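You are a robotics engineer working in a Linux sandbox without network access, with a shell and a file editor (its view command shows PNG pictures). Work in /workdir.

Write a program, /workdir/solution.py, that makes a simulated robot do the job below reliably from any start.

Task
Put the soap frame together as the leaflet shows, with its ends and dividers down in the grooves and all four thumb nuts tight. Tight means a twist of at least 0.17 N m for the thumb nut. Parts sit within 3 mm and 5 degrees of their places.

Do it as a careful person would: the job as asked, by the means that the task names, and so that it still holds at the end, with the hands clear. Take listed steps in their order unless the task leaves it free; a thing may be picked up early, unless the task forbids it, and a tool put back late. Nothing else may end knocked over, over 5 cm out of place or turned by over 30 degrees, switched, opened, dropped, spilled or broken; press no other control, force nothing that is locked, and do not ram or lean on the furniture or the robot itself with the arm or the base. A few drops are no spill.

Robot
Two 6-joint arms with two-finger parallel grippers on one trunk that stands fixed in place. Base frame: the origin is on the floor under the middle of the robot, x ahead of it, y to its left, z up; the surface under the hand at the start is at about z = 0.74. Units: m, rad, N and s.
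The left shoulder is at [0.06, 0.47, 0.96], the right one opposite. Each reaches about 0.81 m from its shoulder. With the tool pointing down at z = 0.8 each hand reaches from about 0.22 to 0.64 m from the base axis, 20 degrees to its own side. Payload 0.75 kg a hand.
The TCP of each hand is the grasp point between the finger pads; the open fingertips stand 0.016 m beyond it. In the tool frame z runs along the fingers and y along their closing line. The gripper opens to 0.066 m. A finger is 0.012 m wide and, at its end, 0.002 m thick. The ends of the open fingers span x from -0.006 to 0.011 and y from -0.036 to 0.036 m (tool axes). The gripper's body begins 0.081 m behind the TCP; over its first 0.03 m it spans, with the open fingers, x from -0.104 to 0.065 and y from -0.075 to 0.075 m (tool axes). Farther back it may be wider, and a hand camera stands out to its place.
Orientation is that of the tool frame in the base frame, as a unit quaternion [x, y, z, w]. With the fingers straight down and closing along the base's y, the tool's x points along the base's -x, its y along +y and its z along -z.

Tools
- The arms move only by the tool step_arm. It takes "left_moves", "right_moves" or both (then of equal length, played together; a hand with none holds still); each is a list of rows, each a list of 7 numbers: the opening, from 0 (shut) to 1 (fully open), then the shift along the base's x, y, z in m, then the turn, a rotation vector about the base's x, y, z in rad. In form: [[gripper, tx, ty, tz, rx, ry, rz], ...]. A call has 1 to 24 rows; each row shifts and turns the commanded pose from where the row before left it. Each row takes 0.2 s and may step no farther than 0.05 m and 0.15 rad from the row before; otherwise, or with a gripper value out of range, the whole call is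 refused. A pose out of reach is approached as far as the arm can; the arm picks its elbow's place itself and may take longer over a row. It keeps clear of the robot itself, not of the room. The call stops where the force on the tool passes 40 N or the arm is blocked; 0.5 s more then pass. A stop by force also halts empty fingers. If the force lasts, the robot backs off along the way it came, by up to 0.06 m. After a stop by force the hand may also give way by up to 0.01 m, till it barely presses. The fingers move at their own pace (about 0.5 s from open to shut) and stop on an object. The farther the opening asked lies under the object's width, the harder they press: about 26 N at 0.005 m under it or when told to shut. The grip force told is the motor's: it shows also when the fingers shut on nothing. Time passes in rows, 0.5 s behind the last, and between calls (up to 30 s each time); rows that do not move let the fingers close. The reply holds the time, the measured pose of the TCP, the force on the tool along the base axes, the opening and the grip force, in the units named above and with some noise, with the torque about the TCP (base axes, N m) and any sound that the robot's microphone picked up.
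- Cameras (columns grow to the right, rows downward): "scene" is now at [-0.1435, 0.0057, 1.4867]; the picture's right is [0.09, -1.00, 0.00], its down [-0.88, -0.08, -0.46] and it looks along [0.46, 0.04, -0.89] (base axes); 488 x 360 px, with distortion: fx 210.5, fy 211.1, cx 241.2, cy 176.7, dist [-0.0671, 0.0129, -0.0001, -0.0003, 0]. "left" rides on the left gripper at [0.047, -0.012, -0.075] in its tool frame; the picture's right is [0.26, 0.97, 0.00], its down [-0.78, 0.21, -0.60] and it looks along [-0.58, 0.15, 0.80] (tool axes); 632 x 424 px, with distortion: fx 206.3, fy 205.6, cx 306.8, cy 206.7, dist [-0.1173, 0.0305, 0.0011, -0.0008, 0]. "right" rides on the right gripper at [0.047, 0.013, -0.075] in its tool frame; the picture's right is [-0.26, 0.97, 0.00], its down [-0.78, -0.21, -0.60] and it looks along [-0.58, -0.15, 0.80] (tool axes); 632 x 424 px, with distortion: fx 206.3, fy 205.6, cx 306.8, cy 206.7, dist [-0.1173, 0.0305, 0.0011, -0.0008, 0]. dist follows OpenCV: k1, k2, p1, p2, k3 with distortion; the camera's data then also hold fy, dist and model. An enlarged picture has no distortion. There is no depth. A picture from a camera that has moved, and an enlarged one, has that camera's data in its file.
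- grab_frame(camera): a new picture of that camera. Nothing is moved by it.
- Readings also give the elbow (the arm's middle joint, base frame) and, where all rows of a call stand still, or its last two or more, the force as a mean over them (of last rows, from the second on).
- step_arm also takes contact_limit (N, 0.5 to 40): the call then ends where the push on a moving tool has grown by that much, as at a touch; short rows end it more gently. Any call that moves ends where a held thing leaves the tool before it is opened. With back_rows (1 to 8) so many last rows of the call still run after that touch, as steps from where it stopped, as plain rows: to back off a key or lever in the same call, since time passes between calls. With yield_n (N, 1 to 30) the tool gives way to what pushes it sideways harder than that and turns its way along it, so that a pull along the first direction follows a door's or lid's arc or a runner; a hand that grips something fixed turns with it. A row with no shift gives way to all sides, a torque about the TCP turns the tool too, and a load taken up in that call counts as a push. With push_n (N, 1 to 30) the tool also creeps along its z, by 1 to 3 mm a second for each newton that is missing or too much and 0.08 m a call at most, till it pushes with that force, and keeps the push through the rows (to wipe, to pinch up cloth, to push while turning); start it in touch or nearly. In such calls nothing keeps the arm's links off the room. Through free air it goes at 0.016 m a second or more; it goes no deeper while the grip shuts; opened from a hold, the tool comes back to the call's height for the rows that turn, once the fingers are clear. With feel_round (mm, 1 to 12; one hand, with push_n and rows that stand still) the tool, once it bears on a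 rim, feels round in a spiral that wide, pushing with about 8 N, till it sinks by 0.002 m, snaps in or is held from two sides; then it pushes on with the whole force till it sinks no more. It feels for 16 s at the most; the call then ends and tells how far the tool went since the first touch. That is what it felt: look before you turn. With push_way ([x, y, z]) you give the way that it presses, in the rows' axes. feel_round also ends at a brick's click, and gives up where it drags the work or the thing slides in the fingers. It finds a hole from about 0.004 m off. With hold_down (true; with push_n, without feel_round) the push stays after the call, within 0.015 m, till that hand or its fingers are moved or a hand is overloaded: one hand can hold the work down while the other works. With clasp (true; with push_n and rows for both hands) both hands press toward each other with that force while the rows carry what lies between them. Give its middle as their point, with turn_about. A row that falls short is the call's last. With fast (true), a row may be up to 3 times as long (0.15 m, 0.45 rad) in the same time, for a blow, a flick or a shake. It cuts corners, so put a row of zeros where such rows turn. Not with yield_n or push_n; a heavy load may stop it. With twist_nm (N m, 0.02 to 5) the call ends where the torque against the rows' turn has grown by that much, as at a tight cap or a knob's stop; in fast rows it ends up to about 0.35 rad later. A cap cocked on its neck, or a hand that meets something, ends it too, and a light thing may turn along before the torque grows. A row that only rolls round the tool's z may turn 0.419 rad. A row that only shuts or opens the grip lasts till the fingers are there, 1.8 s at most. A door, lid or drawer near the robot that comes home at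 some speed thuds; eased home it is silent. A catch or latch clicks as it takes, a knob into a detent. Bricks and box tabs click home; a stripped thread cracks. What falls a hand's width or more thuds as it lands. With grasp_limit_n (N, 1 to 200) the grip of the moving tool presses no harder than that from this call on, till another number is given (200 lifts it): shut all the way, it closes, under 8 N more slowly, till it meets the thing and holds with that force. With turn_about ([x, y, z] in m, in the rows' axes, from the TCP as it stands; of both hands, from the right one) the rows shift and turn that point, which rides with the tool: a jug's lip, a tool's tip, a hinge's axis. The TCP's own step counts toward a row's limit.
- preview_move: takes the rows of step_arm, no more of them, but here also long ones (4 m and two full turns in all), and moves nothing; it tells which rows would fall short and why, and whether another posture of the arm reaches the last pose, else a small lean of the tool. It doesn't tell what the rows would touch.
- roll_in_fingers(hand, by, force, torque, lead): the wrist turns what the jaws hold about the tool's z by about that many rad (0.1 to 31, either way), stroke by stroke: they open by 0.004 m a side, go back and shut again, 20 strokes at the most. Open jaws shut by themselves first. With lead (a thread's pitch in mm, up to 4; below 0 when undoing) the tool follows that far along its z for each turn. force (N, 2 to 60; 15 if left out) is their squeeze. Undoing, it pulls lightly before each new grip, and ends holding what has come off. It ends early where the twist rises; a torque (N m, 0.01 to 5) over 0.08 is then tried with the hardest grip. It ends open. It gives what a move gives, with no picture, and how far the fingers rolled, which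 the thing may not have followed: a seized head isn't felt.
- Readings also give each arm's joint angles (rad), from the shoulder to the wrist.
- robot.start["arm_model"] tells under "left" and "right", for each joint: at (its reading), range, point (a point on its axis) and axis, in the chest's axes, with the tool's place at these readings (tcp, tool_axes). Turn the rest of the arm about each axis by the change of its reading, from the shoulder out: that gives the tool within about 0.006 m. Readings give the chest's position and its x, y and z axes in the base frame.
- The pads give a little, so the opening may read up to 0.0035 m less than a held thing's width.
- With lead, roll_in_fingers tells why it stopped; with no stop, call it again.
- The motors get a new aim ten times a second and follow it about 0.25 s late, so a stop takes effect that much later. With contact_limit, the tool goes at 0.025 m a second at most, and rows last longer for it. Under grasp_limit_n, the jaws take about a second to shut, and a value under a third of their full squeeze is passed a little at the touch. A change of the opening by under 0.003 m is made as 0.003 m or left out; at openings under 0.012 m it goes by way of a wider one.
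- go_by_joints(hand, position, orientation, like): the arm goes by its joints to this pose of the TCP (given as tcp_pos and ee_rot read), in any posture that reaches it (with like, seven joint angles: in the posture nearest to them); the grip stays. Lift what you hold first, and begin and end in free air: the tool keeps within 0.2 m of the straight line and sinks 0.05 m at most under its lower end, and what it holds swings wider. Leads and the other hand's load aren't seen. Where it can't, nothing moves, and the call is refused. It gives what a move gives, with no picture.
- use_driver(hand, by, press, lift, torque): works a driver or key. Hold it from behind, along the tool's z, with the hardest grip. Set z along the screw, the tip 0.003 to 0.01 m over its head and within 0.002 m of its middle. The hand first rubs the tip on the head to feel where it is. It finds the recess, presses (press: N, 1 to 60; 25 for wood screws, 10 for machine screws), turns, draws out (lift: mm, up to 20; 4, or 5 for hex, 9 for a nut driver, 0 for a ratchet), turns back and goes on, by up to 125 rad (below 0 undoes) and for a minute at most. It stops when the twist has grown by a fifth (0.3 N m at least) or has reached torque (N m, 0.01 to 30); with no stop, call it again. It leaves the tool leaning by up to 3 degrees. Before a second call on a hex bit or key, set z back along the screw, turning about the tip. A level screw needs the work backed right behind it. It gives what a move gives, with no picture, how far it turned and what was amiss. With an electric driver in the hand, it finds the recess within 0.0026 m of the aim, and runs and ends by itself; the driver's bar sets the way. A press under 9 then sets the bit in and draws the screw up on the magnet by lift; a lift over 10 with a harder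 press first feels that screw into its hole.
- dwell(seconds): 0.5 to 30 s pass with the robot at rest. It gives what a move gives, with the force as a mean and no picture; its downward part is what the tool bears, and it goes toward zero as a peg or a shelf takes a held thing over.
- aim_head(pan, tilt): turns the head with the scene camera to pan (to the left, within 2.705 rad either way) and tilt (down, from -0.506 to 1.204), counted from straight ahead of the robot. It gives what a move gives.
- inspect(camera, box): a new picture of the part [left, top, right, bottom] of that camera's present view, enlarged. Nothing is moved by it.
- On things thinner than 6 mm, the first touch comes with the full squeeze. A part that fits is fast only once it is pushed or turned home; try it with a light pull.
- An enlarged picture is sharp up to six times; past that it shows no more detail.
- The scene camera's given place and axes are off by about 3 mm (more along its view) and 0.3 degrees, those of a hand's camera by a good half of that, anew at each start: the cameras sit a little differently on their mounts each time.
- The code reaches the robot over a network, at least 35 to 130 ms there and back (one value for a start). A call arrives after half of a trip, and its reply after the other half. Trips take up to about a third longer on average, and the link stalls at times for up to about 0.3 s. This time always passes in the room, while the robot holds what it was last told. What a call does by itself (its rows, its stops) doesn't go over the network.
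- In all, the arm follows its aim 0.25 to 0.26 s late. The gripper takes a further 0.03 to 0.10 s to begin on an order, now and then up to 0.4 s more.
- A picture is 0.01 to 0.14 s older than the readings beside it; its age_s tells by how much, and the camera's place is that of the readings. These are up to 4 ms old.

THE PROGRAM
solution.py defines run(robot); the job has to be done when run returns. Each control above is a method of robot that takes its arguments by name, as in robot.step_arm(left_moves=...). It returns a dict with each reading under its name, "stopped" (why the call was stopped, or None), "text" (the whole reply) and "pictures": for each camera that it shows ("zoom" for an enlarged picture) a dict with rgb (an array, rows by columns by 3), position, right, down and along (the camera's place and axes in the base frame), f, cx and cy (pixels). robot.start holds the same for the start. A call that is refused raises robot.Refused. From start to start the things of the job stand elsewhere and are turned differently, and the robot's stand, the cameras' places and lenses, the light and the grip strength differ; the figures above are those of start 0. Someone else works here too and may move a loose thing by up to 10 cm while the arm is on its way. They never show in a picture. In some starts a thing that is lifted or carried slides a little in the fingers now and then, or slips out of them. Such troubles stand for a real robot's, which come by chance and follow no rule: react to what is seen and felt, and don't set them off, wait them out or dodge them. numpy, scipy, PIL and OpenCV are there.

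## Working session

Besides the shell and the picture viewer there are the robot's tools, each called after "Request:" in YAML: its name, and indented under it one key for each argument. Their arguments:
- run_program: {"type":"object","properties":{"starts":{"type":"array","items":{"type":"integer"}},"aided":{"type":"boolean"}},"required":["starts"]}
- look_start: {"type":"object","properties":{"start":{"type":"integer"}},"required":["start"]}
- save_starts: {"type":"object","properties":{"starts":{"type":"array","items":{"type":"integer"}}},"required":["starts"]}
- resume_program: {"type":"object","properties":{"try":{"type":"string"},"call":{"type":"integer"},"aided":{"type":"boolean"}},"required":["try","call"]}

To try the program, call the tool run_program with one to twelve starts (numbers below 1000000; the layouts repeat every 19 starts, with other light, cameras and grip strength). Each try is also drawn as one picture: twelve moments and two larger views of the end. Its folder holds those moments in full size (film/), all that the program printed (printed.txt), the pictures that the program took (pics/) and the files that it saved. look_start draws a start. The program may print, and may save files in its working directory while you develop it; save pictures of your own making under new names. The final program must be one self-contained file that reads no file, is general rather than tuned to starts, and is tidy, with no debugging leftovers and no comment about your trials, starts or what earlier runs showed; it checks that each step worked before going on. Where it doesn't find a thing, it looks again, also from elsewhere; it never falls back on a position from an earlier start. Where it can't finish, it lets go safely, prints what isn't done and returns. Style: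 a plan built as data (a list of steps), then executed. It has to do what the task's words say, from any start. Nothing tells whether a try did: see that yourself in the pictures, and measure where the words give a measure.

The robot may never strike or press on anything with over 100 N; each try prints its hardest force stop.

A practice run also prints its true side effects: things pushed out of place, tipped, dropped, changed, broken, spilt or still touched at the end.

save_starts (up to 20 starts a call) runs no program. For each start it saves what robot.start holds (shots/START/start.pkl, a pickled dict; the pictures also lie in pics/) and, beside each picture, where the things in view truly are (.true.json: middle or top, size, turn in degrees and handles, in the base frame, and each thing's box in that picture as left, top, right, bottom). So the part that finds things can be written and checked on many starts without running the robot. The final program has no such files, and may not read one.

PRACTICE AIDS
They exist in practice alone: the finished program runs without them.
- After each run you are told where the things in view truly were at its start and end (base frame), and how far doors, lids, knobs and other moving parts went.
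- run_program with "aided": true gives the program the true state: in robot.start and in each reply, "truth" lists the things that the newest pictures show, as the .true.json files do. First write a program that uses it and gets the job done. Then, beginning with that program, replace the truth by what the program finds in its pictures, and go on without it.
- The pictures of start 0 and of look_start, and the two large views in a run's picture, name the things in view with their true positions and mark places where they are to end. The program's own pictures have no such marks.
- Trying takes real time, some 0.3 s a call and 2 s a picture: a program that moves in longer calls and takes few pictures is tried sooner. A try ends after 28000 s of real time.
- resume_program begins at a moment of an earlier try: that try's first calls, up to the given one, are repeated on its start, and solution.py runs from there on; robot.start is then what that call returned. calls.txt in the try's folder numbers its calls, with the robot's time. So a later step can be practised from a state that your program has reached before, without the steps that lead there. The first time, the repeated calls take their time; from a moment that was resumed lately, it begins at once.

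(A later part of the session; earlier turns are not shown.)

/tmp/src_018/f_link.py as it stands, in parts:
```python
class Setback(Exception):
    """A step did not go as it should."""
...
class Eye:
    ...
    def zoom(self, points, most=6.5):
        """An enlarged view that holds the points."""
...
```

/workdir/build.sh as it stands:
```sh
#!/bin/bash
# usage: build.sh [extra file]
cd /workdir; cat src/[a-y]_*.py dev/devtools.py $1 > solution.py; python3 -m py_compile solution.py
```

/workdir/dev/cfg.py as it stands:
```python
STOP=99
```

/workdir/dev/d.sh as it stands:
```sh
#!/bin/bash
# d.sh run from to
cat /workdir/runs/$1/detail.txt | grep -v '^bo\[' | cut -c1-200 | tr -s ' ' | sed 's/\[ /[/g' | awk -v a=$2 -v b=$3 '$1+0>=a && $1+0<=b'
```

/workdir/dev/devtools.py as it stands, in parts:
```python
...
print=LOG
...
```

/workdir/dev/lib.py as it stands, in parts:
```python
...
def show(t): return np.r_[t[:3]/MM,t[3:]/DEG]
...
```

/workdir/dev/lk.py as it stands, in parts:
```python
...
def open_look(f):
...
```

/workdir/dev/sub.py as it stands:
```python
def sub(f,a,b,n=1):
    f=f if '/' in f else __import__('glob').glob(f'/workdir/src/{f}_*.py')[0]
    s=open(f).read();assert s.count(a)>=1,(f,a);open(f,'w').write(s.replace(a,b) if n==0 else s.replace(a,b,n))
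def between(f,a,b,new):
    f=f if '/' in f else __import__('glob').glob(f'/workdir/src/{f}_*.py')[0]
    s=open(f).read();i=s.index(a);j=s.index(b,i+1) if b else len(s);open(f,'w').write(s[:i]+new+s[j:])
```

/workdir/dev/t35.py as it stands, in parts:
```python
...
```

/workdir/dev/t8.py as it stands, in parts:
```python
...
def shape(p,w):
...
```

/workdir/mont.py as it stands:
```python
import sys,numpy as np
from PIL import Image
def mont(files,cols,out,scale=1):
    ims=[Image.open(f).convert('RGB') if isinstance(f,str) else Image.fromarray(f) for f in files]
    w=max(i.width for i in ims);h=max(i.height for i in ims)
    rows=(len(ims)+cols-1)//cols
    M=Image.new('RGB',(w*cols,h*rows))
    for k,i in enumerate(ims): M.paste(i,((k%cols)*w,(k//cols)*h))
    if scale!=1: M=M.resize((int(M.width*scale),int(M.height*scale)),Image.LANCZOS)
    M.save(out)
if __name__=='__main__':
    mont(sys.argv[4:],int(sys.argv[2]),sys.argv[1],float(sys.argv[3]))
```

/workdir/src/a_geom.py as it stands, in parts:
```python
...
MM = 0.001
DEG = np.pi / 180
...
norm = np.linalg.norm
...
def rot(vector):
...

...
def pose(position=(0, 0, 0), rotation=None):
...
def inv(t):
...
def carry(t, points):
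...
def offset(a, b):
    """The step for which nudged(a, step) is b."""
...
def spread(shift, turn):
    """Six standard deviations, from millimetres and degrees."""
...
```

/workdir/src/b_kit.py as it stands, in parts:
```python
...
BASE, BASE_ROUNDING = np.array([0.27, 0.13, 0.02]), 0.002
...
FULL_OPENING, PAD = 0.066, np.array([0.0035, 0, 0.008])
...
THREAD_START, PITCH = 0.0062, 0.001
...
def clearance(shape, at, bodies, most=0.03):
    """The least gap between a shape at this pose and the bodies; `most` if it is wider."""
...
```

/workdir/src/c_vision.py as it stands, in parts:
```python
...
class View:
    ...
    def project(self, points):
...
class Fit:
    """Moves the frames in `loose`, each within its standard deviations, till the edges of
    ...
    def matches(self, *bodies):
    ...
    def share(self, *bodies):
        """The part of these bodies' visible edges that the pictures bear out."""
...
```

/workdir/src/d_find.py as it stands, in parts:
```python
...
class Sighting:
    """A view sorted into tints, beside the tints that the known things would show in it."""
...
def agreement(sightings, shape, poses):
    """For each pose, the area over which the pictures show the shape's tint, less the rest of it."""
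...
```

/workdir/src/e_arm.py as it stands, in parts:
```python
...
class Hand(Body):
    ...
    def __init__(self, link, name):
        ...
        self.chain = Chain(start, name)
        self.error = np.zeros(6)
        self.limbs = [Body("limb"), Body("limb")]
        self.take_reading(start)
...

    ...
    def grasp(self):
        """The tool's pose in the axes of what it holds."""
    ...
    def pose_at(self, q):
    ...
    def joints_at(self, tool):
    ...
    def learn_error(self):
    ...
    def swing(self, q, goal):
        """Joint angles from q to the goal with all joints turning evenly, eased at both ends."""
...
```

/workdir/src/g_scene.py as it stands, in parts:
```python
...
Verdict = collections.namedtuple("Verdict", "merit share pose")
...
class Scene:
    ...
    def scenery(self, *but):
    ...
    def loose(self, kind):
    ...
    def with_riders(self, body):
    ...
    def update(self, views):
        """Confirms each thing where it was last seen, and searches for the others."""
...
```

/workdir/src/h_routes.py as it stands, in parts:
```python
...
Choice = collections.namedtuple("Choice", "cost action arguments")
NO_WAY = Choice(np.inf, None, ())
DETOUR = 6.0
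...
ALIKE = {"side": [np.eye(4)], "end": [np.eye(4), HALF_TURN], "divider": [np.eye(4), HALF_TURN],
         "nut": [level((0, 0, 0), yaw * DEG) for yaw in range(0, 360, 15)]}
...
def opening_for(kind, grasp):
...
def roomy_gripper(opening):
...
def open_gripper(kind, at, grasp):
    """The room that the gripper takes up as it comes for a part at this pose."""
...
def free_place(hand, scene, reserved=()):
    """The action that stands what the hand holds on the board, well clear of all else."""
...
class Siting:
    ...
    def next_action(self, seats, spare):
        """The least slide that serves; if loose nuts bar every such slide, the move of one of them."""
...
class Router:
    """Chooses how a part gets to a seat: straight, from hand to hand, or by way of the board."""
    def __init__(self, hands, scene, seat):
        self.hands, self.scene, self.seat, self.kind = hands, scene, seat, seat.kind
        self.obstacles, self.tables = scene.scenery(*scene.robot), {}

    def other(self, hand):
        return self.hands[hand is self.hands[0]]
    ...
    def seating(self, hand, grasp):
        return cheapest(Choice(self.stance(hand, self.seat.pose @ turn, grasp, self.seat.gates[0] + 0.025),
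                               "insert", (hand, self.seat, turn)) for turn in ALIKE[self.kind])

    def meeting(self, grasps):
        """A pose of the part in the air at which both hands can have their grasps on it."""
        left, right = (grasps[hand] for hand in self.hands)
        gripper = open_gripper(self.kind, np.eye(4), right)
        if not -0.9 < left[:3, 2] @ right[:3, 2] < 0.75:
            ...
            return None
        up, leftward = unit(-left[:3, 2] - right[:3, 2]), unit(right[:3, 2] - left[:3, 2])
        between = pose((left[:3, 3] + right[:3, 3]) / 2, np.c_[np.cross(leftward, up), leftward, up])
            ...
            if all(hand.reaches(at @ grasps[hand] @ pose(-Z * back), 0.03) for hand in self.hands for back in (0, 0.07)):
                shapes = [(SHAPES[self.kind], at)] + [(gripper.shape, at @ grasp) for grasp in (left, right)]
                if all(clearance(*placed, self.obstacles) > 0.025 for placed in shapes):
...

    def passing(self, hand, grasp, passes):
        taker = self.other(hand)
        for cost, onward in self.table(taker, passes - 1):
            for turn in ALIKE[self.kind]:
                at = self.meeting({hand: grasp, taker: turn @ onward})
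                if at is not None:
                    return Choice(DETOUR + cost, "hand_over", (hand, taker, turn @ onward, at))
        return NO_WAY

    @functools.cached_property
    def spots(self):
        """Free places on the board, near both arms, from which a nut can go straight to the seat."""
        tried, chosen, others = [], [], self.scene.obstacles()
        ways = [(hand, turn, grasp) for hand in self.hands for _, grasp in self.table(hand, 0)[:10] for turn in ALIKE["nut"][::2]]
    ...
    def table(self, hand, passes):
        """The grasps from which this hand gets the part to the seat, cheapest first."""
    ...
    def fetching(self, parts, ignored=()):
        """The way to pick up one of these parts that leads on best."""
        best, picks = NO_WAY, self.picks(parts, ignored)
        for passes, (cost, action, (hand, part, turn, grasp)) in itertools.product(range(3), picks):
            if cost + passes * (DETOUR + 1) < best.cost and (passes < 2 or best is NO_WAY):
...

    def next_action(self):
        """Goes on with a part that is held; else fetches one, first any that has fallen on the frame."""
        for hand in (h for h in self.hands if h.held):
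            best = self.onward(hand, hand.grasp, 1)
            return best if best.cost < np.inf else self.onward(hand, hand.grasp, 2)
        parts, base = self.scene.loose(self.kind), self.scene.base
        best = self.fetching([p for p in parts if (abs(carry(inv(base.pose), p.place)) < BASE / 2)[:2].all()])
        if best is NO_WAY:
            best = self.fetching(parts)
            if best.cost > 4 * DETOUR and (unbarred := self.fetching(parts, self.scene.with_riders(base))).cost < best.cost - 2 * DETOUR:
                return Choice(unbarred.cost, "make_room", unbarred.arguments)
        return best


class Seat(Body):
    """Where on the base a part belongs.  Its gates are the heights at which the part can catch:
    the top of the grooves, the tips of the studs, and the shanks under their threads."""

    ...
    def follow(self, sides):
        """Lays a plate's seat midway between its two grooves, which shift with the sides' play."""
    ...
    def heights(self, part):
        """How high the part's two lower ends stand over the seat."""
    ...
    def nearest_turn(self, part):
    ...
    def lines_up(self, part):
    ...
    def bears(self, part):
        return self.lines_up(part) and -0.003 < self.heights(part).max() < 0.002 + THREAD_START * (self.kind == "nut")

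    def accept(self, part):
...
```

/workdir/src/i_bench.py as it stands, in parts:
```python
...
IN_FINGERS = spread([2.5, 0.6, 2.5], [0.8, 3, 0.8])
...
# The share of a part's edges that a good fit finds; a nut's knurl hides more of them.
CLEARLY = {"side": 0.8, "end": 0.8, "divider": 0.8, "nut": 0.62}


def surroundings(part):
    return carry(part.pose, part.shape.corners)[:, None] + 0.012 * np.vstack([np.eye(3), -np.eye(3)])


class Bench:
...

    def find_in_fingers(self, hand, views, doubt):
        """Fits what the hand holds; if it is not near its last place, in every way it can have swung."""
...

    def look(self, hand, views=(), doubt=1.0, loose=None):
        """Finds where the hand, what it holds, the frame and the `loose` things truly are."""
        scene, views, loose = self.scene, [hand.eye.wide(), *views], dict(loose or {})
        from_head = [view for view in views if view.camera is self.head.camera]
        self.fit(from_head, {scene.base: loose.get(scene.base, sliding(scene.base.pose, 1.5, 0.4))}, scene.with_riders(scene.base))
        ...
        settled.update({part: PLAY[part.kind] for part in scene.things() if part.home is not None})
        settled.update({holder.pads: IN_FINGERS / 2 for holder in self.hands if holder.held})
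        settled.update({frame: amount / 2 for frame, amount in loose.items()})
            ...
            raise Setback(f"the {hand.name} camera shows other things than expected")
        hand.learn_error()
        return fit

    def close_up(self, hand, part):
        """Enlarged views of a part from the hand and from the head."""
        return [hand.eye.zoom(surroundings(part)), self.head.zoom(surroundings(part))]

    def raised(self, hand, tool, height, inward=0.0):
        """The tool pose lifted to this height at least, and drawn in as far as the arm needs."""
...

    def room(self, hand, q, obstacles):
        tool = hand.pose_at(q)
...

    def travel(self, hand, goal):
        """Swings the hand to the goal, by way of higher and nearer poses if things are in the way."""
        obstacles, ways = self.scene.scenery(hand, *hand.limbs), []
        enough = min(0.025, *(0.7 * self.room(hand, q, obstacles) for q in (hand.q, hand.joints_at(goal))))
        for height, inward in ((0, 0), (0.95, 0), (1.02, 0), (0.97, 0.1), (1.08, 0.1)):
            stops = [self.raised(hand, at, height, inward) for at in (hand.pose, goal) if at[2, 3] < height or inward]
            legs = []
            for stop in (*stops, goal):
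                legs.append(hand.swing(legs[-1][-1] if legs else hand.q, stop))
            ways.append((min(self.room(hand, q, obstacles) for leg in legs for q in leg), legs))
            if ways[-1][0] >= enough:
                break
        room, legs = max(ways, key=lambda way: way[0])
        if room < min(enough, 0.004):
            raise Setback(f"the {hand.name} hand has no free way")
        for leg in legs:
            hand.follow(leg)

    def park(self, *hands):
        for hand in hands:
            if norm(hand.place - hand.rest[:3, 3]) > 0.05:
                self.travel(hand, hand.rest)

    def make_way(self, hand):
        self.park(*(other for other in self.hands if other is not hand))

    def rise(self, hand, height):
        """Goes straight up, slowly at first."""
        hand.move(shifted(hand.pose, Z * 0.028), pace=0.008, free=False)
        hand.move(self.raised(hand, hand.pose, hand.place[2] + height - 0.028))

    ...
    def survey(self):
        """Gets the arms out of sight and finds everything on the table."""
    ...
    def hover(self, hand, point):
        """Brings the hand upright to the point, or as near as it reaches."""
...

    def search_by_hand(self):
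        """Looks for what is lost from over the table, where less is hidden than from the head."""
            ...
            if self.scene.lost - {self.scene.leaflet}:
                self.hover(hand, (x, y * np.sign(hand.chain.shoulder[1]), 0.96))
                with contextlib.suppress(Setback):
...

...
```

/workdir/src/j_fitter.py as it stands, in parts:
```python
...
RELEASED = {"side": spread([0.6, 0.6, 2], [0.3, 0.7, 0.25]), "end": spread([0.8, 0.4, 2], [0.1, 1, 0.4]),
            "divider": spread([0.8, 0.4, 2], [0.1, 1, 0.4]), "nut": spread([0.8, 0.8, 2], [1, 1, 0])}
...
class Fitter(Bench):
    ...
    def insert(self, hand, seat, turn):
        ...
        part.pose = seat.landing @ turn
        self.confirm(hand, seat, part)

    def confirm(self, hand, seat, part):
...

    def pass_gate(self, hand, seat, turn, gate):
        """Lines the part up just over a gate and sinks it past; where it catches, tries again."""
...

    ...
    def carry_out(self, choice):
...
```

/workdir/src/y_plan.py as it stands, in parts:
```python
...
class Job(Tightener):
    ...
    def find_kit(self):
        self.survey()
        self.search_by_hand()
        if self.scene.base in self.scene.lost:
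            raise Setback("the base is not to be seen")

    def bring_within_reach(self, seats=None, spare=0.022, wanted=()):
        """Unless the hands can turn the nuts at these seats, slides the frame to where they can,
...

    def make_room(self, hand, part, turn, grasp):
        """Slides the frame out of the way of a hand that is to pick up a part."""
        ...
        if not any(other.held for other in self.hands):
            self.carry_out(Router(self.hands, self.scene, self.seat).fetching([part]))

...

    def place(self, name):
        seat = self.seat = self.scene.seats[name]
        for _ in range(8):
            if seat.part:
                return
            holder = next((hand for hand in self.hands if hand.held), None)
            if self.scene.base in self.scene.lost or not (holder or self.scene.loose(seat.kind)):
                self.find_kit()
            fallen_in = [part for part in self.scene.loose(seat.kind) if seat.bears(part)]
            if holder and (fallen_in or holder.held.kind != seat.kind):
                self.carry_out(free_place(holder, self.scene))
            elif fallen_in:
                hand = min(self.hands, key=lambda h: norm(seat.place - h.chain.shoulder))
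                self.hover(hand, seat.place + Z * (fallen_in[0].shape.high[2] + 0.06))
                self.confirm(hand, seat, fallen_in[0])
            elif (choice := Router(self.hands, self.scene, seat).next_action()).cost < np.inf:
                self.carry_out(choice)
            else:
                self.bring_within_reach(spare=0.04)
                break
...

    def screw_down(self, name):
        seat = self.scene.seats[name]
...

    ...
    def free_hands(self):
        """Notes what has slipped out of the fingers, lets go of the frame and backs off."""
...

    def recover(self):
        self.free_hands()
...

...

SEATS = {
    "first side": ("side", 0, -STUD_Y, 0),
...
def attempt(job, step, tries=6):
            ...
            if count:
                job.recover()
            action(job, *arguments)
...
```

```bash
cd /workdir && cp -r src /tmp/src_020 && cat > /tmp/e1.py <<'EOF'
exec(open('/workdir/dev/sub.py').read())
between('i','    def find_in_fingers(','    def look(self','''    def slips(self, hand, view, doubt):
        """Guesses at how a held part has shifted in the fingers, each with its doubt: not at all,
        swung about the pads, or so that it best explains the colours in the view."""
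        part, last = hand.held, hand.pads.local
        yield last, doubt
        yield from ((last @ pose(rotation=rot(Y * swing * DEG)), 2) for swing in sorted(range(-72, 73, 12), key=abs))
        yield last, 5
        grid = itertools.product(np.arange(-20, 21, 4) * MM, [0], np.arange(-20, 21, 4) * MM, range(-96, 97, 6))
        poses = last @ np.array([pose(shift, rot(Y * swing * DEG)) for *shift, swing in grid])
        scores = agreement([Sighting(view, self.scene.scenery(part))], part.shape, hand.pose @ poses @ part.local)
        yield from ((poses[i], 1.5) for i in np.argsort(-scores)[:8] if part.kind != "nut")

    def find_in_fingers(self, hand, views, doubt):
        """Fits what the hand holds, and tells whether it is there."""
        pads, last, best = hand.pads, hand.pads.local, Verdict(0, 0, None)
        for pads.local, reach in self.slips(hand, views[-1], doubt):
            fit = Fit(views, [hand.held], self.scene.scenery(), {pads: IN_FINGERS * (reach, 1, reach, 1, reach, 1)})
            self.last_fit = fit  # DEV
            verdict = Verdict(fit.share() ** 3 * fit.matches(), fit.share(), pads.local)
            if verdict.merit > 1.3 * best.merit:
                best = verdict
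            if best.share > CLEARLY[hand.held.kind]:
                break
        seen = best.share > CLEARLY[hand.held.kind] - 0.2
        pads.local = best.pose if seen else last
        return seen

''')
sub('i','''        from_head = [view for''','''        holds = {holder: holder.pads.local for holder in self.hands if holder.held}
        from_head = [view for''')
sub('i','''        settled.update({holder.pads: IN_FINGERS / 2 for holder in self.hands if holder.held})''','''        settled.update({holder.pads: IN_FINGERS / 2 for holder in holds})''')
sub('i','''        hand.learn_error()
        return fit
''','''        hand.learn_error()
        for holder, before in holds.items():
            if (abs(offset(before, holder.pads.local)) > spread(9, 10)).any():
                raise Setback(f"the {holder.held.kind} has slipped in the {holder.name} fingers")
        return fit
''')
between('i','    def room(self','    def park(','''    def travel(self, hand, goal):
        """Swings the hand to the goal, by way of higher and nearer poses if things are in the way."""
        obstacles, ways = self.scene.scenery(hand, *hand.limbs), []

        def room_at(tool):
            room = clearance(hand.shape, tool, obstacles)
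            return clearance(hand.held.shape, tool @ inv(hand.grasp), obstacles, room) if hand.held else room

        def leeway(tool):
            """The room at a pose on the way; near a cramped end, as much as there is there will do."""
            room = room_at(tool)
            due = min(least + 0.25 * max(norm(tool[:3, 3] - end[:3, 3]) - 0.04, 0) for end, least in ends)
            return AMPLE if room >= min(due, AMPLE) else room

        ends = [(end, room_at(end) - 0.3 * abs(room_at(end))) for end in (hand.pose, hand.pose_at(hand.joints_at(goal)))]
        for height, inward in ((0, 0), (0.95, 0), (1.02, 0), (0.97, 0.1), (1.08, 0.1)):
            stops = [self.raised(hand, at, height, inward) for at in (hand.pose, goal) if at[2, 3] < height or inward]
            legs = []
            for stop in (*stops, goal):
                legs.append(hand.swing(legs[-1][-1] if legs else hand.q, stop))
            ways.append((min(leeway(hand.pose_at(q)) for leg in legs for q in leg), legs))
            if ways[-1][0] >= AMPLE:
                break
        room, legs = max(ways, key=lambda way: way[0])
        if room < 0.004:
            raise Setback(f"the {hand.name} hand has no free way")
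        for leg in legs:
            hand.follow(leg)

''')
sub('i','''"nut": 0.62}
''','''"nut": 0.62}
AMPLE = 0.025
''')
sub('i','''    def search_by_hand(self):''','''    def examine(self, hand):
        """Shows the head camera the face of what the hand holds."""
        self.hover(hand, (0.34, 0.1 * hand.side, 0.98))
        with contextlib.suppress(Setback):
            self.look(hand, [self.head.zoom(surroundings(hand.held, 0.045))], 2)

    def search_by_hand(self):''')
sub('i','y * np.sign(hand.chain.shoulder[1])','y * hand.side')
sub('i','''def surroundings(part):
    return carry(part.pose, part.shape.corners)[:, None] + 0.012 *''','''def surroundings(part, margin=0.012):
    return carry(part.pose, part.shape.corners)[:, None] + margin *''')
sub('e','''        self.error = np.zeros(6)
''','''        self.side, self.error = np.sign(self.chain.shoulder[1]), np.zeros(6)
''')
# confirm
between('j','        self.confirm(hand, seat, part)\n','    def pass_gate','''        if not self.confirm(hand, seat, part, (0, 0.04, -0.04)):
            raise Setback(f"the {part.kind} is not down in its seat")

    def confirm(self, hand, seat, part, viewpoints):
        """Looks whether the part is down in the seat: from where the hand is (0), or from so far along the frame."""
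        start = part.pose
        for along in viewpoints:
            if along:
                self.hover(hand, seat.place + self.scene.base.pose[:3, 0] * along + Z * (part.shape.high[2] + 0.06))
            part.pose = start
            self.look(hand, self.close_up(hand, part), 1 if along else 0.6, {part: RELEASED[part.kind]})
            print(self.link.n, " left at", show(offset(seat.pose @ seat.nearest_turn(part), part.pose)))  # DEV
            if seat.bears(part):
                seat.accept(part)
                return True
        return False

''')
sub('h','''        return self.lines_up(part) and -0.003 < self.heights(part).max() < 0.002 + THREAD_START * (self.kind == "nut")''',
'''        heights, landing = self.heights(part), THREAD_START * (self.kind == "nut")
        return self.lines_up(part) and -0.003 < heights.mean() < landing + 0.002 and heights.max() < landing + 0.003''')
# hand-over
between('h','        gripper = open_gripper(self.kind, np.eye(4), right)','        up, leftward','')
sub('h','[(gripper.shape, at @ grasp) for grasp in (left, right)]','[(roomy_gripper(opening_for(self.kind, g)), at @ g) for g in (left, right)]')
between('h','    def passing(','    @functools.cached_property','''    def passing(self, hand, grasp, passes):
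        """The best way to hand the part over, with room between the two grippers."""
        taker, giver, best = self.other(hand), open_gripper(self.kind, np.eye(4), grasp), NO_WAY
        for (cost, onward), turn in itertools.product(self.table(taker, passes - 1), ALIKE[self.kind]):
            taking = turn @ onward
            if DETOUR + cost + 0.5 < best.cost and -0.9 < grasp[:3, 2] @ taking[:3, 2] < 0.75:
                room = clearance(roomy_gripper(opening_for(self.kind, taking)), taking, [giver], 0.014)
                cost += DETOUR + (0.014 / room) ** 2 - 1 if room > 0.004 else np.inf
                if cost < best.cost and (at := self.meeting({hand: grasp, taker: taking})) is not None:
                    best = Choice(cost, "hand_over", (hand, taker, taking, at))
        return best

''')
sub('h','''        self.obstacles, self.tables = scene.scenery(*scene.robot), {}
''','''        self.obstacles, self.tables = scene.scenery(*scene.robot), {}
        self.fallen = [p for p in scene.loose(self.kind) if (abs(carry(inv(scene.base.pose), p.place)) < BASE / 2)[:2].all()]
''')
sub('h','self.seat.gates[0] + 0.025),','self.seat.gates[0] + 0.025, self.fallen),')
sub('h','itertools.product(range(3), picks)','itertools.product(range(4), picks)')
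between('h','''        for hand in (h for h in self.hands if h.held):
            best = self.onward(hand, hand.grasp, 1)''','class Seat','''        for hand in (h for h in self.hands if h.held):
            if hand.held.kind != self.kind:
                return free_place(hand, self.scene)
            choices = (self.onward(hand, hand.grasp, passes) for passes in (1, 2, 3))
            return next((choice for choice in choices if choice.cost < np.inf), NO_WAY)
        best = self.fetching(self.fallen)
        if best is NO_WAY:
            parts, frame = self.scene.loose(self.kind), self.scene.with_riders(self.scene.base)
            best = self.fetching(parts)
            if best.cost > 4 * DETOUR and (unbarred := self.fetching(parts, frame)).cost < best.cost - 2 * DETOUR:
                return Choice(unbarred.cost, "make_room", (self.seat, *unbarred.arguments[1:]))
        return best


''')
sub('y','def make_room(self, hand, part, turn, grasp):','def make_room(self, seat, part, turn, grasp):')
sub('y','self.scene, self.seat).fetching','self.scene, seat).fetching')
between('y','    def place(self','    def screw_down','''    def place(self, name):
        scene, seat = self.scene, self.scene.seats[name]
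        if not seat.part:
            self.look_for_lost()
        for part in scene.loose(seat.kind):
            if not seat.part and seat.lines_up(part):
                hand = min(self.hands, key=lambda h: (bool(h.held), norm(seat.place - h.chain.shoulder)))
                self.confirm(hand, seat, part, (0.04, -0.04))
        for _ in range(8):
            if seat.part:
                return
            choice = Router(self.hands, scene, seat).next_action()
            if choice.cost == np.inf:
                self.bring_within_reach(spare=0.04)
                break
            self.carry_out(choice)
        raise Setback(f"no {seat.kind} is found that an arm can bring to its seat")

''')
sub('y','''        self.survey()
        self.search_by_hand()
        if''','''        self.survey()
        self.look_for_lost()

    def look_for_lost(self):
        self.search_by_hand()
        if''')
between('y','    def recover(self','SEATS = {','''    def put_down_all(self):
        for hand in self.hands:
            if hand.held:
                self.carry_out(free_place(hand, self.scene))

    def recover(self, afresh):
        """Finds out anew where everything is; `afresh` also gives up the present grasp."""
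        self.free_hands()
        self.survey()
        for hand in self.hands:
            if hand.held:
                self.examine(hand)
        if afresh:
            self.put_down_all()

    def stand_clear(self):
        self.free_hands()
        self.put_down_all()
        self.park(*self.hands)


''')
sub('y','tries=6','tries=10')
sub('y','job.recover()','job.recover(afresh=count % 4 == 0)')
EOF
python3 /tmp/e1.py && cat dev/lib.py | head -20 && OMP_NUM_THREADS=1 python3 dev/t35.py 020_start5 357 369 | tr -s ' '| cut -c1-140 | awk '$3>0.6 || NF<8'
```

```text
import glob,json,pickle,sys,time
from PIL import Image
sys.path.insert(0,'/workdir')
from mont import mont
for f in sorted(glob.glob('/workdir/src/[a-y]_*.py')): exec(compile(open(f).read(),f,'exec'))
np.set_printoptions(precision=2,suppress=True,linewidth=200)
def load(f):
    f=f.replace('.png','')
    c=json.load(open(f+'.json'));c['rgb']=np.array(Image.open(f+'.png').convert('RGB'));return c
def show(t): return np.r_[t[:3]/MM,t[3:]/DEG]
def draw(fit,k=2):
    out=[];i=0
    for e in fit.sets:
        im=cv2.resize(e.view.rgb.clip(0,255).astype('u1'),None,fx=k,fy=k,interpolation=cv2.INTER_CUBIC)
        for p in e.pixels:
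            cv2.circle(im,tuple(int(v) for v in ((p+0.5)*k-0.5)*16),16,(0,255,0) if fit.matched[i] else (255,0,0),-1,cv2.LINE_AA,4);i+=1
        out.append(im)
    return out
KIND={'studded frame base':'base','grooved side':'side','end board':'end','divider':'divider','thumb nut':'nut','soap frame work board':'board'}
def truth_bodies(s):
 camera 1 1.00 7 [ 1.8 0.5 -1.1 -0. 0. -0. ] [0.3 0.4 0.8 0.1 0.1 0.1]
 camera 1 1.00 7 [ 0.8 -0.4 2.4 0. 0. 0. ] [0.3 0.4 0.8 0.1 0.1 0.1]
357
 base 1 0.69 166 [ 1.7 -4.4 -0. -0. -0. 1.6] [0.1 0.1 0. 0. 0. 0.1]
 base 1 0.68 163 [ 1.7 -4.4 -0. -0. -0. 1.7] [0.1 0.1 0. 0. 0. 0.1]
 hand 1 0.95 156 [ 9.5 2.6 4. 0.5 -0.2 -0.4] [0.3 0.3 0.3 0.1 0.1 0.1]
 base 2 0.79 377 [ 0. -0. -0. -0. -0. -0.1] [0.1 0.1 0. 0. 0. 0. ]
the divider is not seen in the right fingers
369
 base 1 0.84 201 [ 0.1 -0.3 -0. 0. 0. 0. ] [0.1 0.1 0. 0. 0. 0.1]
 hand 1 0.98 157 [ 8.2 2.3 4. 0.4 0. -0. ] [0.3 0.3 0.3 0.1 0.1 0.1]
 base 2 0.90 420 [-0. 0. -0. 0. -0. -0.] [0. 0.1 0. 0. 0. 0. ]
 pads 2 0.62 48 [-0.4 -0.3 16.3 4.2 3.2 1.8] [ -7. -0.3 14.7 3.8 -20.8 2.6]
 pads 2 0.66 52 [ 4.5 2.2 -0.8 4.9 -20.9 2.1] [ 4.5 2.2 -0.8 4.9 -20.9 2.1]
 pads 2 0.71 57 [ 8.5 1.9 -1.2 5.1 -14.4 2.4] [ 4.6 1.9 -0.3 5. -20.4 2.7]
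the divider has slipped in the right fingers
```

```bash
cd /workdir && OMP_NUM_THREADS=1 python3 dev/t35.py 020_start5 369 | tr -s ' '| cut -c1-140 | tail -10; cat > /tmp/x.py <<'EOF'
exec(open('/workdir/dev/lk.py').read())
job,st,args=open_look('/workdir/runs/020_start5/look0369.pkl')
try: job.look(*args)
except Setback as e: print(e)
h=args[0];p=h.held
print([t for t in st['truth'] if t['name']=='divider' and t['centre'][2]>0.85])
print(carry(p.pose,p.shape.middle)*1000,p.pose[:3,:3]*100,show(offset(pose(PAD),h.pads.local)), h.pose[:3,:3]*100)
v=args[1][0];im=cv2.resize(v.rgb.clip(0,255).astype('u1'),None,fx=2,fy=2)
def outline(c):
    for a in v.project(carry(p.pose,p.shape.wire)): cv2.circle(im,tuple(int(x*2) for x in a),1,c,-1)
outline((255,0,0));h.pads.local=pose(PAD);outline((255,255,0))
for a in v.project(carry(h.pose,h.shape.wire)): cv2.circle(im,tuple(int(x*2) for x in a),1,(0,100,255),-1)
cv2.imwrite('/tmp/lk/a.jpg',im[...,::-1])
EOF
OMP_NUM_THREADS=1 python3 /tmp/x.py
```

```text
 pads 2 0.66 52 [ 4.5 2.2 -0.8 4.9 -20.9 2.1] [ 4.5 2.2 -0.8 4.9 -20.9 2.1]
 pads 2 0.55 46 [-15.1 0.6 -5.9 1. 15.6 2. ] [-34.5 0.6 23.3 1.8 63.6 1.4]
 pads 2 0.19 13 [ 1.1 1.6 0.5 0. -1.6 1.6] [-14.8 1.6 4.4 0.1 4.4 1.6]
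 pads 2 0.30 24 [-12.5 -0.1 0.4 1.5 6.1 2.2] [-29.9 -0.1 11.7 2.2 42.1 1.6]
 pads 2 0.71 57 [ 8.5 1.9 -1.2 5.1 -14.4 2.4] [ 4.6 1.9 -0.3 5. -20.4 2.7]
 pads 2 0.21 16 [-6. -0.7 -2.1 1.8 5.8 1.2] [-26.4 -0.7 8.5 2.1 29.8 0.8]
 pads 2 0.16 13 [-1.7 -0.5 -0.9 0.2 0.5 0.4] [-9.9 -0.5 7.5 0.3 12.5 0.3]
 pads 2 0.22 17 [-3.7 -0.3 2.3 2.1 7.8 0.5] [-22.9 -0.3 7.3 2.2 25.8 0.1]
 pads 2 0.20 15 [-4.5 -0.9 0.5 2. 3.1 -0.3] [-16.3 -0.9 9.4 2. 15.1 -0.5]
the divider has slipped in the right fingers
the divider has slipped in the right fingers
[{'name': 'divider', 'centre': [0.354, 0.009, 0.902], 'size': [0.004, 0.078, 0.06], 'yaw': 173.0, 'tilt': 74, 'foot_top_z': [0.856, 0.948]}]
[359.6  -0.2 915. ] [[ 11.3 -99.4  -0.5]
 [ 95.7  10.7  26.8]
 [-26.6  -3.5  96.3]] [  4.8   1.9  -0.1   5.2 -20.5   2.9] [[  -2.6 -100.     0.3]
 [ -81.5    2.3   57.9]
 [ -57.9    1.2  -81.5]]
```

View /tmp/lk/a.jpg

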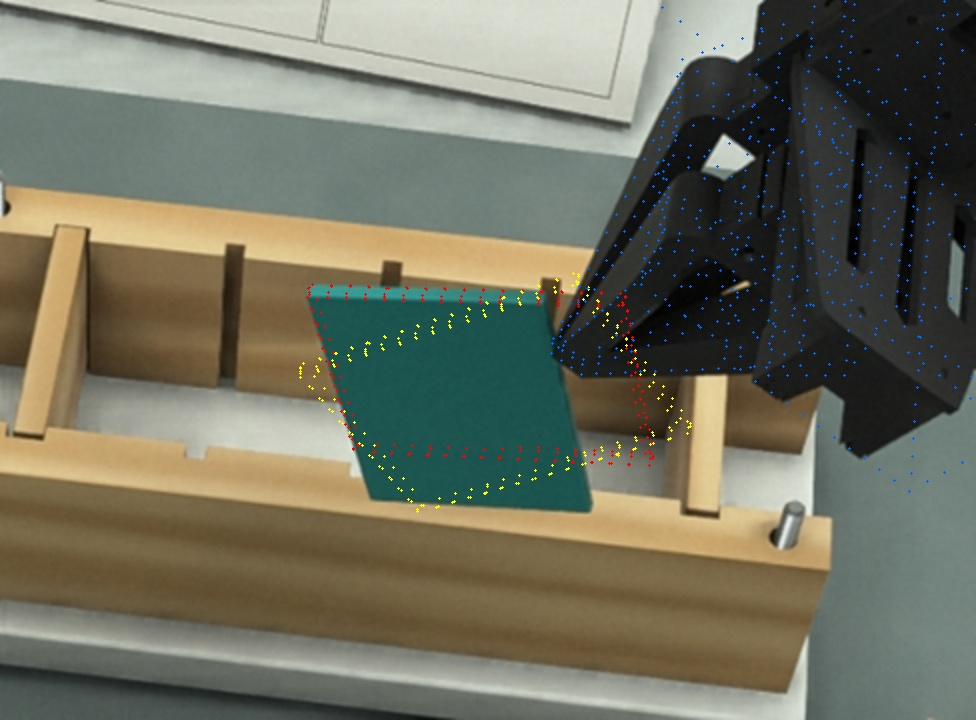

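```bash
cd /workdir && cat > /tmp/e1.py <<'EOF'
exec(open('/workdir/dev/sub.py').read())
sub('i','np.arange(-20, 21, 4) * MM, [0], np.arange(-20, 21, 4) * MM','np.arange(-40, 41, 4) * MM, [0], np.arange(-24, 41, 4) * MM')
EOF
python3 /tmp/e1.py; time OMP_NUM_THREADS=1 python3 dev/t35.py 020_start5 357 369 | tr -s ' '| cut -c1-140 | awk '$3>0.6 || NF<9'; (OMP_NUM_THREADS=1 python3 dev/t33.py 0 1 2 3 4 5 6 7 8 9 > /tmp/a.txt &  OMP_NUM_THREADS=1 python3 dev/t33.py 10 11 12 13 14 15 16 17 18 > /tmp/b.txt; wait); cat /tmp/a.txt /tmp/b.txt
```

```text
 camera 1 1.00 7 [ 1.8 0.5 -1.1 -0. 0. -0. ] [0.3 0.4 0.8 0.1 0.1 0.1]
 camera 1 1.00 7 [ 0.8 -0.4 2.4 0. 0. 0. ] [0.3 0.4 0.8 0.1 0.1 0.1]
357
 base 1 0.69 166 [ 1.7 -4.4 -0. -0. -0. 1.6] [0.1 0.1 0. 0. 0. 0.1]
 base 1 0.68 163 [ 1.7 -4.4 -0. -0. -0. 1.7] [0.1 0.1 0. 0. 0. 0.1]
 hand 1 0.95 156 [ 9.5 2.6 4. 0.5 -0.2 -0.4] [0.3 0.3 0.3 0.1 0.1 0.1]
 base 2 0.79 377 [ 0. -0. -0. -0. -0. -0.1] [0.1 0.1 0. 0. 0. 0. ]
the divider is not seen in the right fingers
369
 base 1 0.84 201 [ 0.1 -0.3 -0. 0. 0. 0. ] [0.1 0.1 0. 0. 0. 0.1]
 hand 1 0.98 157 [ 8.2 2.3 4. 0.4 0. -0. ] [0.3 0.3 0.3 0.1 0.1 0.1]
 base 2 0.90 420 [-0. 0. -0. 0. -0. -0.] [0. 0.1 0. 0. 0. 0. ]
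 pads 2 0.62 48 [-0.4 -0.3 16.3 4.2 3.2 1.8] [ -7. -0.3 14.7 3.8 -20.8 2.6]
 pads 2 0.66 52 [ 4.5 2.2 -0.8 4.9 -20.9 2.1] [ 4.5 2.2 -0.8 4.9 -20.9 2.1]
 pads 2 0.79 65 [-0.5 -2. 3.8 -0.6 -3.6 5.4] [-36.6 -2. 29.7 2.9 68.4 5. ]
 pads 2 0.76 63 [ 6.7 -1.9 2.6 -1.1 -15.5 5.1] [-36.8 -1.9 29.7 2.8 68.4 4.8]
 pads 2 0.87 72 [ 1.6 -2.4 -1.1 -0.8 -3.2 6. ] [-36.5 -2.4 30.1 3. 68.7 5.7]
the divider has slipped in the right fingers
0  s:1L s:1LSl[-43.  73.  10.] e:2L e:3L(12) d:13Rc> d:13Rc> d:14R(28,36)> n:2L(10) n:13R_1L n:13R_1L n:15R(-1,-20)_1L 33s
1  s:4L(24) s:2L(12)MOVE_ASIDE1L_Sl[-33. 117.  50.] e:14R(-28,-60)> e:14R(-28,-60)> d:14Rc> d:14R(-28,-60)> d:15R(-28,-60)> n:1L n:14R(-10)_2L n:5R(1,30) n:20R(-2,-50)_2L 38s
2  s:1L s:1LSl[-21.  39. -10.] e:2L(12) e:14Rc> d:13Rc> d:13R(28,42)> d:14Rc> n:3L(-1,-20) n:4R(1,30) n:13R_1L n:4R(-1,-30) 21s
3  s:1L s:1L e:1L e:2L d:3L(-10,24) d:13Rc> d:14Rc> n:1L n:6R(2,50) n:14R(-10)_2L(-10) n:MAKE_ROOMSl(23,0)[-40.  -0. -10.]6L(-1,-40) 18s
4  s:1L s:1L e:2L(12) e:11L(-30) d:12R(-28,-60)> d:12Rc> d:14R(28,42)> n:1L n:3R(-1,-20) n:6L(-1,-40) n:3R(-1,-20) 14s
5  s:1L(12) s:3L(12) e:14Rc> e:1R d:13R(28,42)> d:4R(-10,30) d:2R(12) n:6R(-1,-40) n:2R(10) n:14R_1L n:MAKE_ROOMSl(-23,0)[-40.  20. -10.]5R(-1,-30) 20s
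6  s:1L s:1LSl[-21.  39. -10.] e:2L(12) e:6L(-24) d:13Rc> d:13Rc> d:14Rc> n:1L n:3L(-1,-20) n:13R(10)_1L n:7R(-1,-40) 21s
7  s:1L s:2L e:1L e:2L(-10,12) d:12R(-28,-60)> d:13Rc> d:14R(28,42)> n:2L n:2L(-10) n:15R(1,20)_2L n:4R(-1,-30) 23s
8  s:1L s:2LSl[-1. 20. 10.] e:1L e:2L(-12) d:4R(-24) d:7R(-10,36) d:12R(-28,-60)> n:2R(-10) n:2L n:3L(-1,-20) n:9R(1,40) 18s
9  s:1L s:2LSl[ -1. 122.  20.] e:8L(-10,30) e:16R(-28,-42)> d:13R(-28,-60)> d:13Rc> d:13Rc> n:7L(-1,-40) n:4R(1,20) n:14R(-10)_2L n:10R(1,40) 25s
10  s:1L s:4L(-12) e:1L e:1L d:2L(12) d:12R(-28,-60)> d:13Rc> n:2L(-10) n:5R(1,30) n:15R(-1,-20)_2L(-10) n:16L(1,30) 17s
11  s:1L s:1LSl[-18. -22.   0.] e:15Rc> e:1R d:13R(28,42)> d:4R(-10,24) d:2R(12) n:2L(1,20) n:2R(-10) n:49R(-2,-50)_9L(-1,-40) n:2R(10) 22s
12  s:1L s:1L e:1L e:1L d:2L(12) d:13Rc> d:14Rc> n:3L(-1,-20) n:3L(-1,-20) n:4R(-1,-30) n:16R(-1,-30)_2L(-10) 15s
13  s:1L s:1LSl[-10.  39.  10.] e:5L(10,-24) e:7R(-10,30) d:13R(-28,-60)> d:13Rc> d:13Rc> n:6L(-1,-40) n:2R(10) n:14R_2L n:5R(1,30) 22s
14  s:3L(24) s:1LSl[-4. 40. 50.] e:1R e:20R(28,42)> d:2R d:13R(-28,-60)> d:13R(-28,-60)> n:1R n:11R(-2,-50) n:1R n:11R(-2,-50) 26s
15  s:1L s:4L(24)Sl[-78.  82. -20.] e:14Rc> e:19R(-28,-42)> d:12R(-28,-60)> d:13R(-28,-60)> d:13Rc> n:2L(-10) n:3L(-1,-20) n:13R(10)_1L n:4R(-1,-20) 25s
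16  s:1L s:2LSl[-18.   8. -10.] e:1L e:3L(12) d:14Rc> d:14R(-28,-60)> d:14R(-28,-60)> n:2L(-10) n:4R(-1,-30) n:14R(-10)_2L(10) n:4R(-1,-30) 17s
17  s:1L s:1LSl[-7. 44. 10.] e:2L e:4L(-10,24) d:13Rc> d:14Rc> d:14R(28,36)> n:1L n:14R(-10)_1L n:14R(-10)_2L n:16R(-1,-30)_1L 26s
18  s:1L s:2L(12)Sl[-5. 40. 40.] e:14Rc> e:2R(12) d:13R(-28,-60)> d:14Rc> d:14R(28,48)> n:14R(-10)_2L n:2R(-10) n:14R(-10)_2L n:3R(-1,-20) 29s
real	0m4.205s
user	0m3.963s
sys	0m0.235s
```

```bash
cd /workdir && ls runs/020_start5/state* | tail -2; echo "RESUME=('020_start5',559);STOP=9" > dev/cfg.py && ./build.sh dev/cfg.py && python3 -c "import solution"
```

```text
runs/020_start5/state0545.pkl
runs/020_start5/state0559.pkl
```

Request:
resume_program:
  try: "020_start5"
  call: 559
  aided: true

```text
start 5: the program ran to its end; ended at 785 s after 169 calls; force stops 0; side effects: none; picture: runs/021_start5/film.png
truly, at the start (base frame, m): studded frame base middle [0.428, 0.033, 0.795], turned -90.0 degrees; grooved side middle [0.41, 0.381, 0.779], turned 140.0 degrees; grooved side middle [0.543, 0.283, 0.779], turned -90.0 degrees; end board middle [0.348, -0.152, 0.779], turned -90.0 degrees; end board middle [0.349, -0.198, 0.779], turned -90.0 degrees; divider middle [0.349, -0.244, 0.779], turned -90.0 degrees; divider middle [0.349, -0.29, 0.779], turned -90.0 degrees; divider middle [0.349, -0.336, 0.779], turned -90.0 degrees; thumb nut middle [0.564, -0.055, 0.757], turned 159.0 degrees; thumb nut middle [0.324, -0.365, 0.757], turned -95.0 degrees; thumb nut middle [0.28, -0.396, 0.751], turned -152.0 degrees; thumb nut middle [0.527, -0.367, 0.757], turned -5.0 degrees; soap frame work board middle [0.428, 0.033, 0.751], turned -90.0 degrees; soap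 frame leaflet middle [0.732, 0.162, 0.873], turned -95.0 degrees
truly, at the end (base frame, m): studded frame base middle [0.47, -0.063, 0.795], turned -91.0 degrees; grooved side middle [0.426, -0.063, 0.799], turned -91.0 degrees; grooved side middle [0.515, -0.063, 0.799], turned 89.0 degrees; end board middle [0.468, -0.157, 0.799], turned -90.0 degrees; end board middle [0.472, 0.031, 0.799], turned 90.0 degrees; divider middle [0.469, -0.063, 0.799], turned 90.0 degrees; divider middle [0.471, -0.109, 0.799], turned -90.0 degrees; divider middle [0.472, -0.017, 0.799], turned 90.0 degrees; thumb nut middle [0.565, -0.055, 0.757], turned 159.0 degrees; thumb nut middle [0.324, -0.365, 0.757], turned -95.0 degrees; thumb nut middle [0.28, -0.396, 0.751], turned -150.0 degrees; thumb nut middle [0.527, -0.367, 0.757], turned -5.0 degrees; soap frame work board middle [0.428, 0.033, 0.751], turned -90.0 degrees; soap frame leaflet middle [0.732, 0.162, 0.873], turned -95.0 degrees
real 253 cpu 33
```

```bash
cd /workdir && dev/d.sh 021_start5 0 900 | grep -v -e down -e 'look ' -e seen | cut -c1-160; grep -a -n "wait\|yield" /dev/null
```

```text
== 6 place first divider call 559 real 0 cpu 1
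559 t587 pick left 1 (0,0)
572 survey lost ['nut'] leaflet [742.1 159.3] -95
585 t0 pick right 3 (-10,24)
594 t643 insert right 2 (-10,24)
609 settled in 3 [-0.3 -0.2 63.1 0.1 0.5 0.2] sunk [-0. 0.9 56.9 0.3 0.4 0. ]
623 left at [-0.1 -0.7 0.5 0.1 -0.2 0.2]
== 7 place second divider call 623 real 100 cpu 21
623 t0 pick right 2 (0,12)
637 t688 insert right 1 (0,12)
653 settled in 4 [-1.1 -0.4 64.3 0.1 0.8 0.1] sunk [-0. 0.6 57. 0.5 0.5 0.1]
668 left at [1. -0.7 0.7 0.1 -0.2 0.3]
== 8 place third divider call 668 real 164 cpu 26
668 t0 pick left 12 (-23,180)
682 t739 hand_over left 9 (10,12)
700 t761 insert right 2 (11,12)
713 settled in 3 [-0.5 -0.7 64.1 -0.3 -0.1 0. ] sunk [0.1 0.4 55.7 0.2 -0.5 0. ]
728 left at [-1.7 -0.7 0.9 0.1 0. 0.2]
```

```bash
cd /workdir && echo "STOP=99" > dev/cfg.py && ./build.sh dev/cfg.py && python3 -c "import solution"; df -h /workdir | tail -1; du -sh runs
```

```text
/dev/vda        252G  3.4G   78G   5% /
1.9G	runs
```

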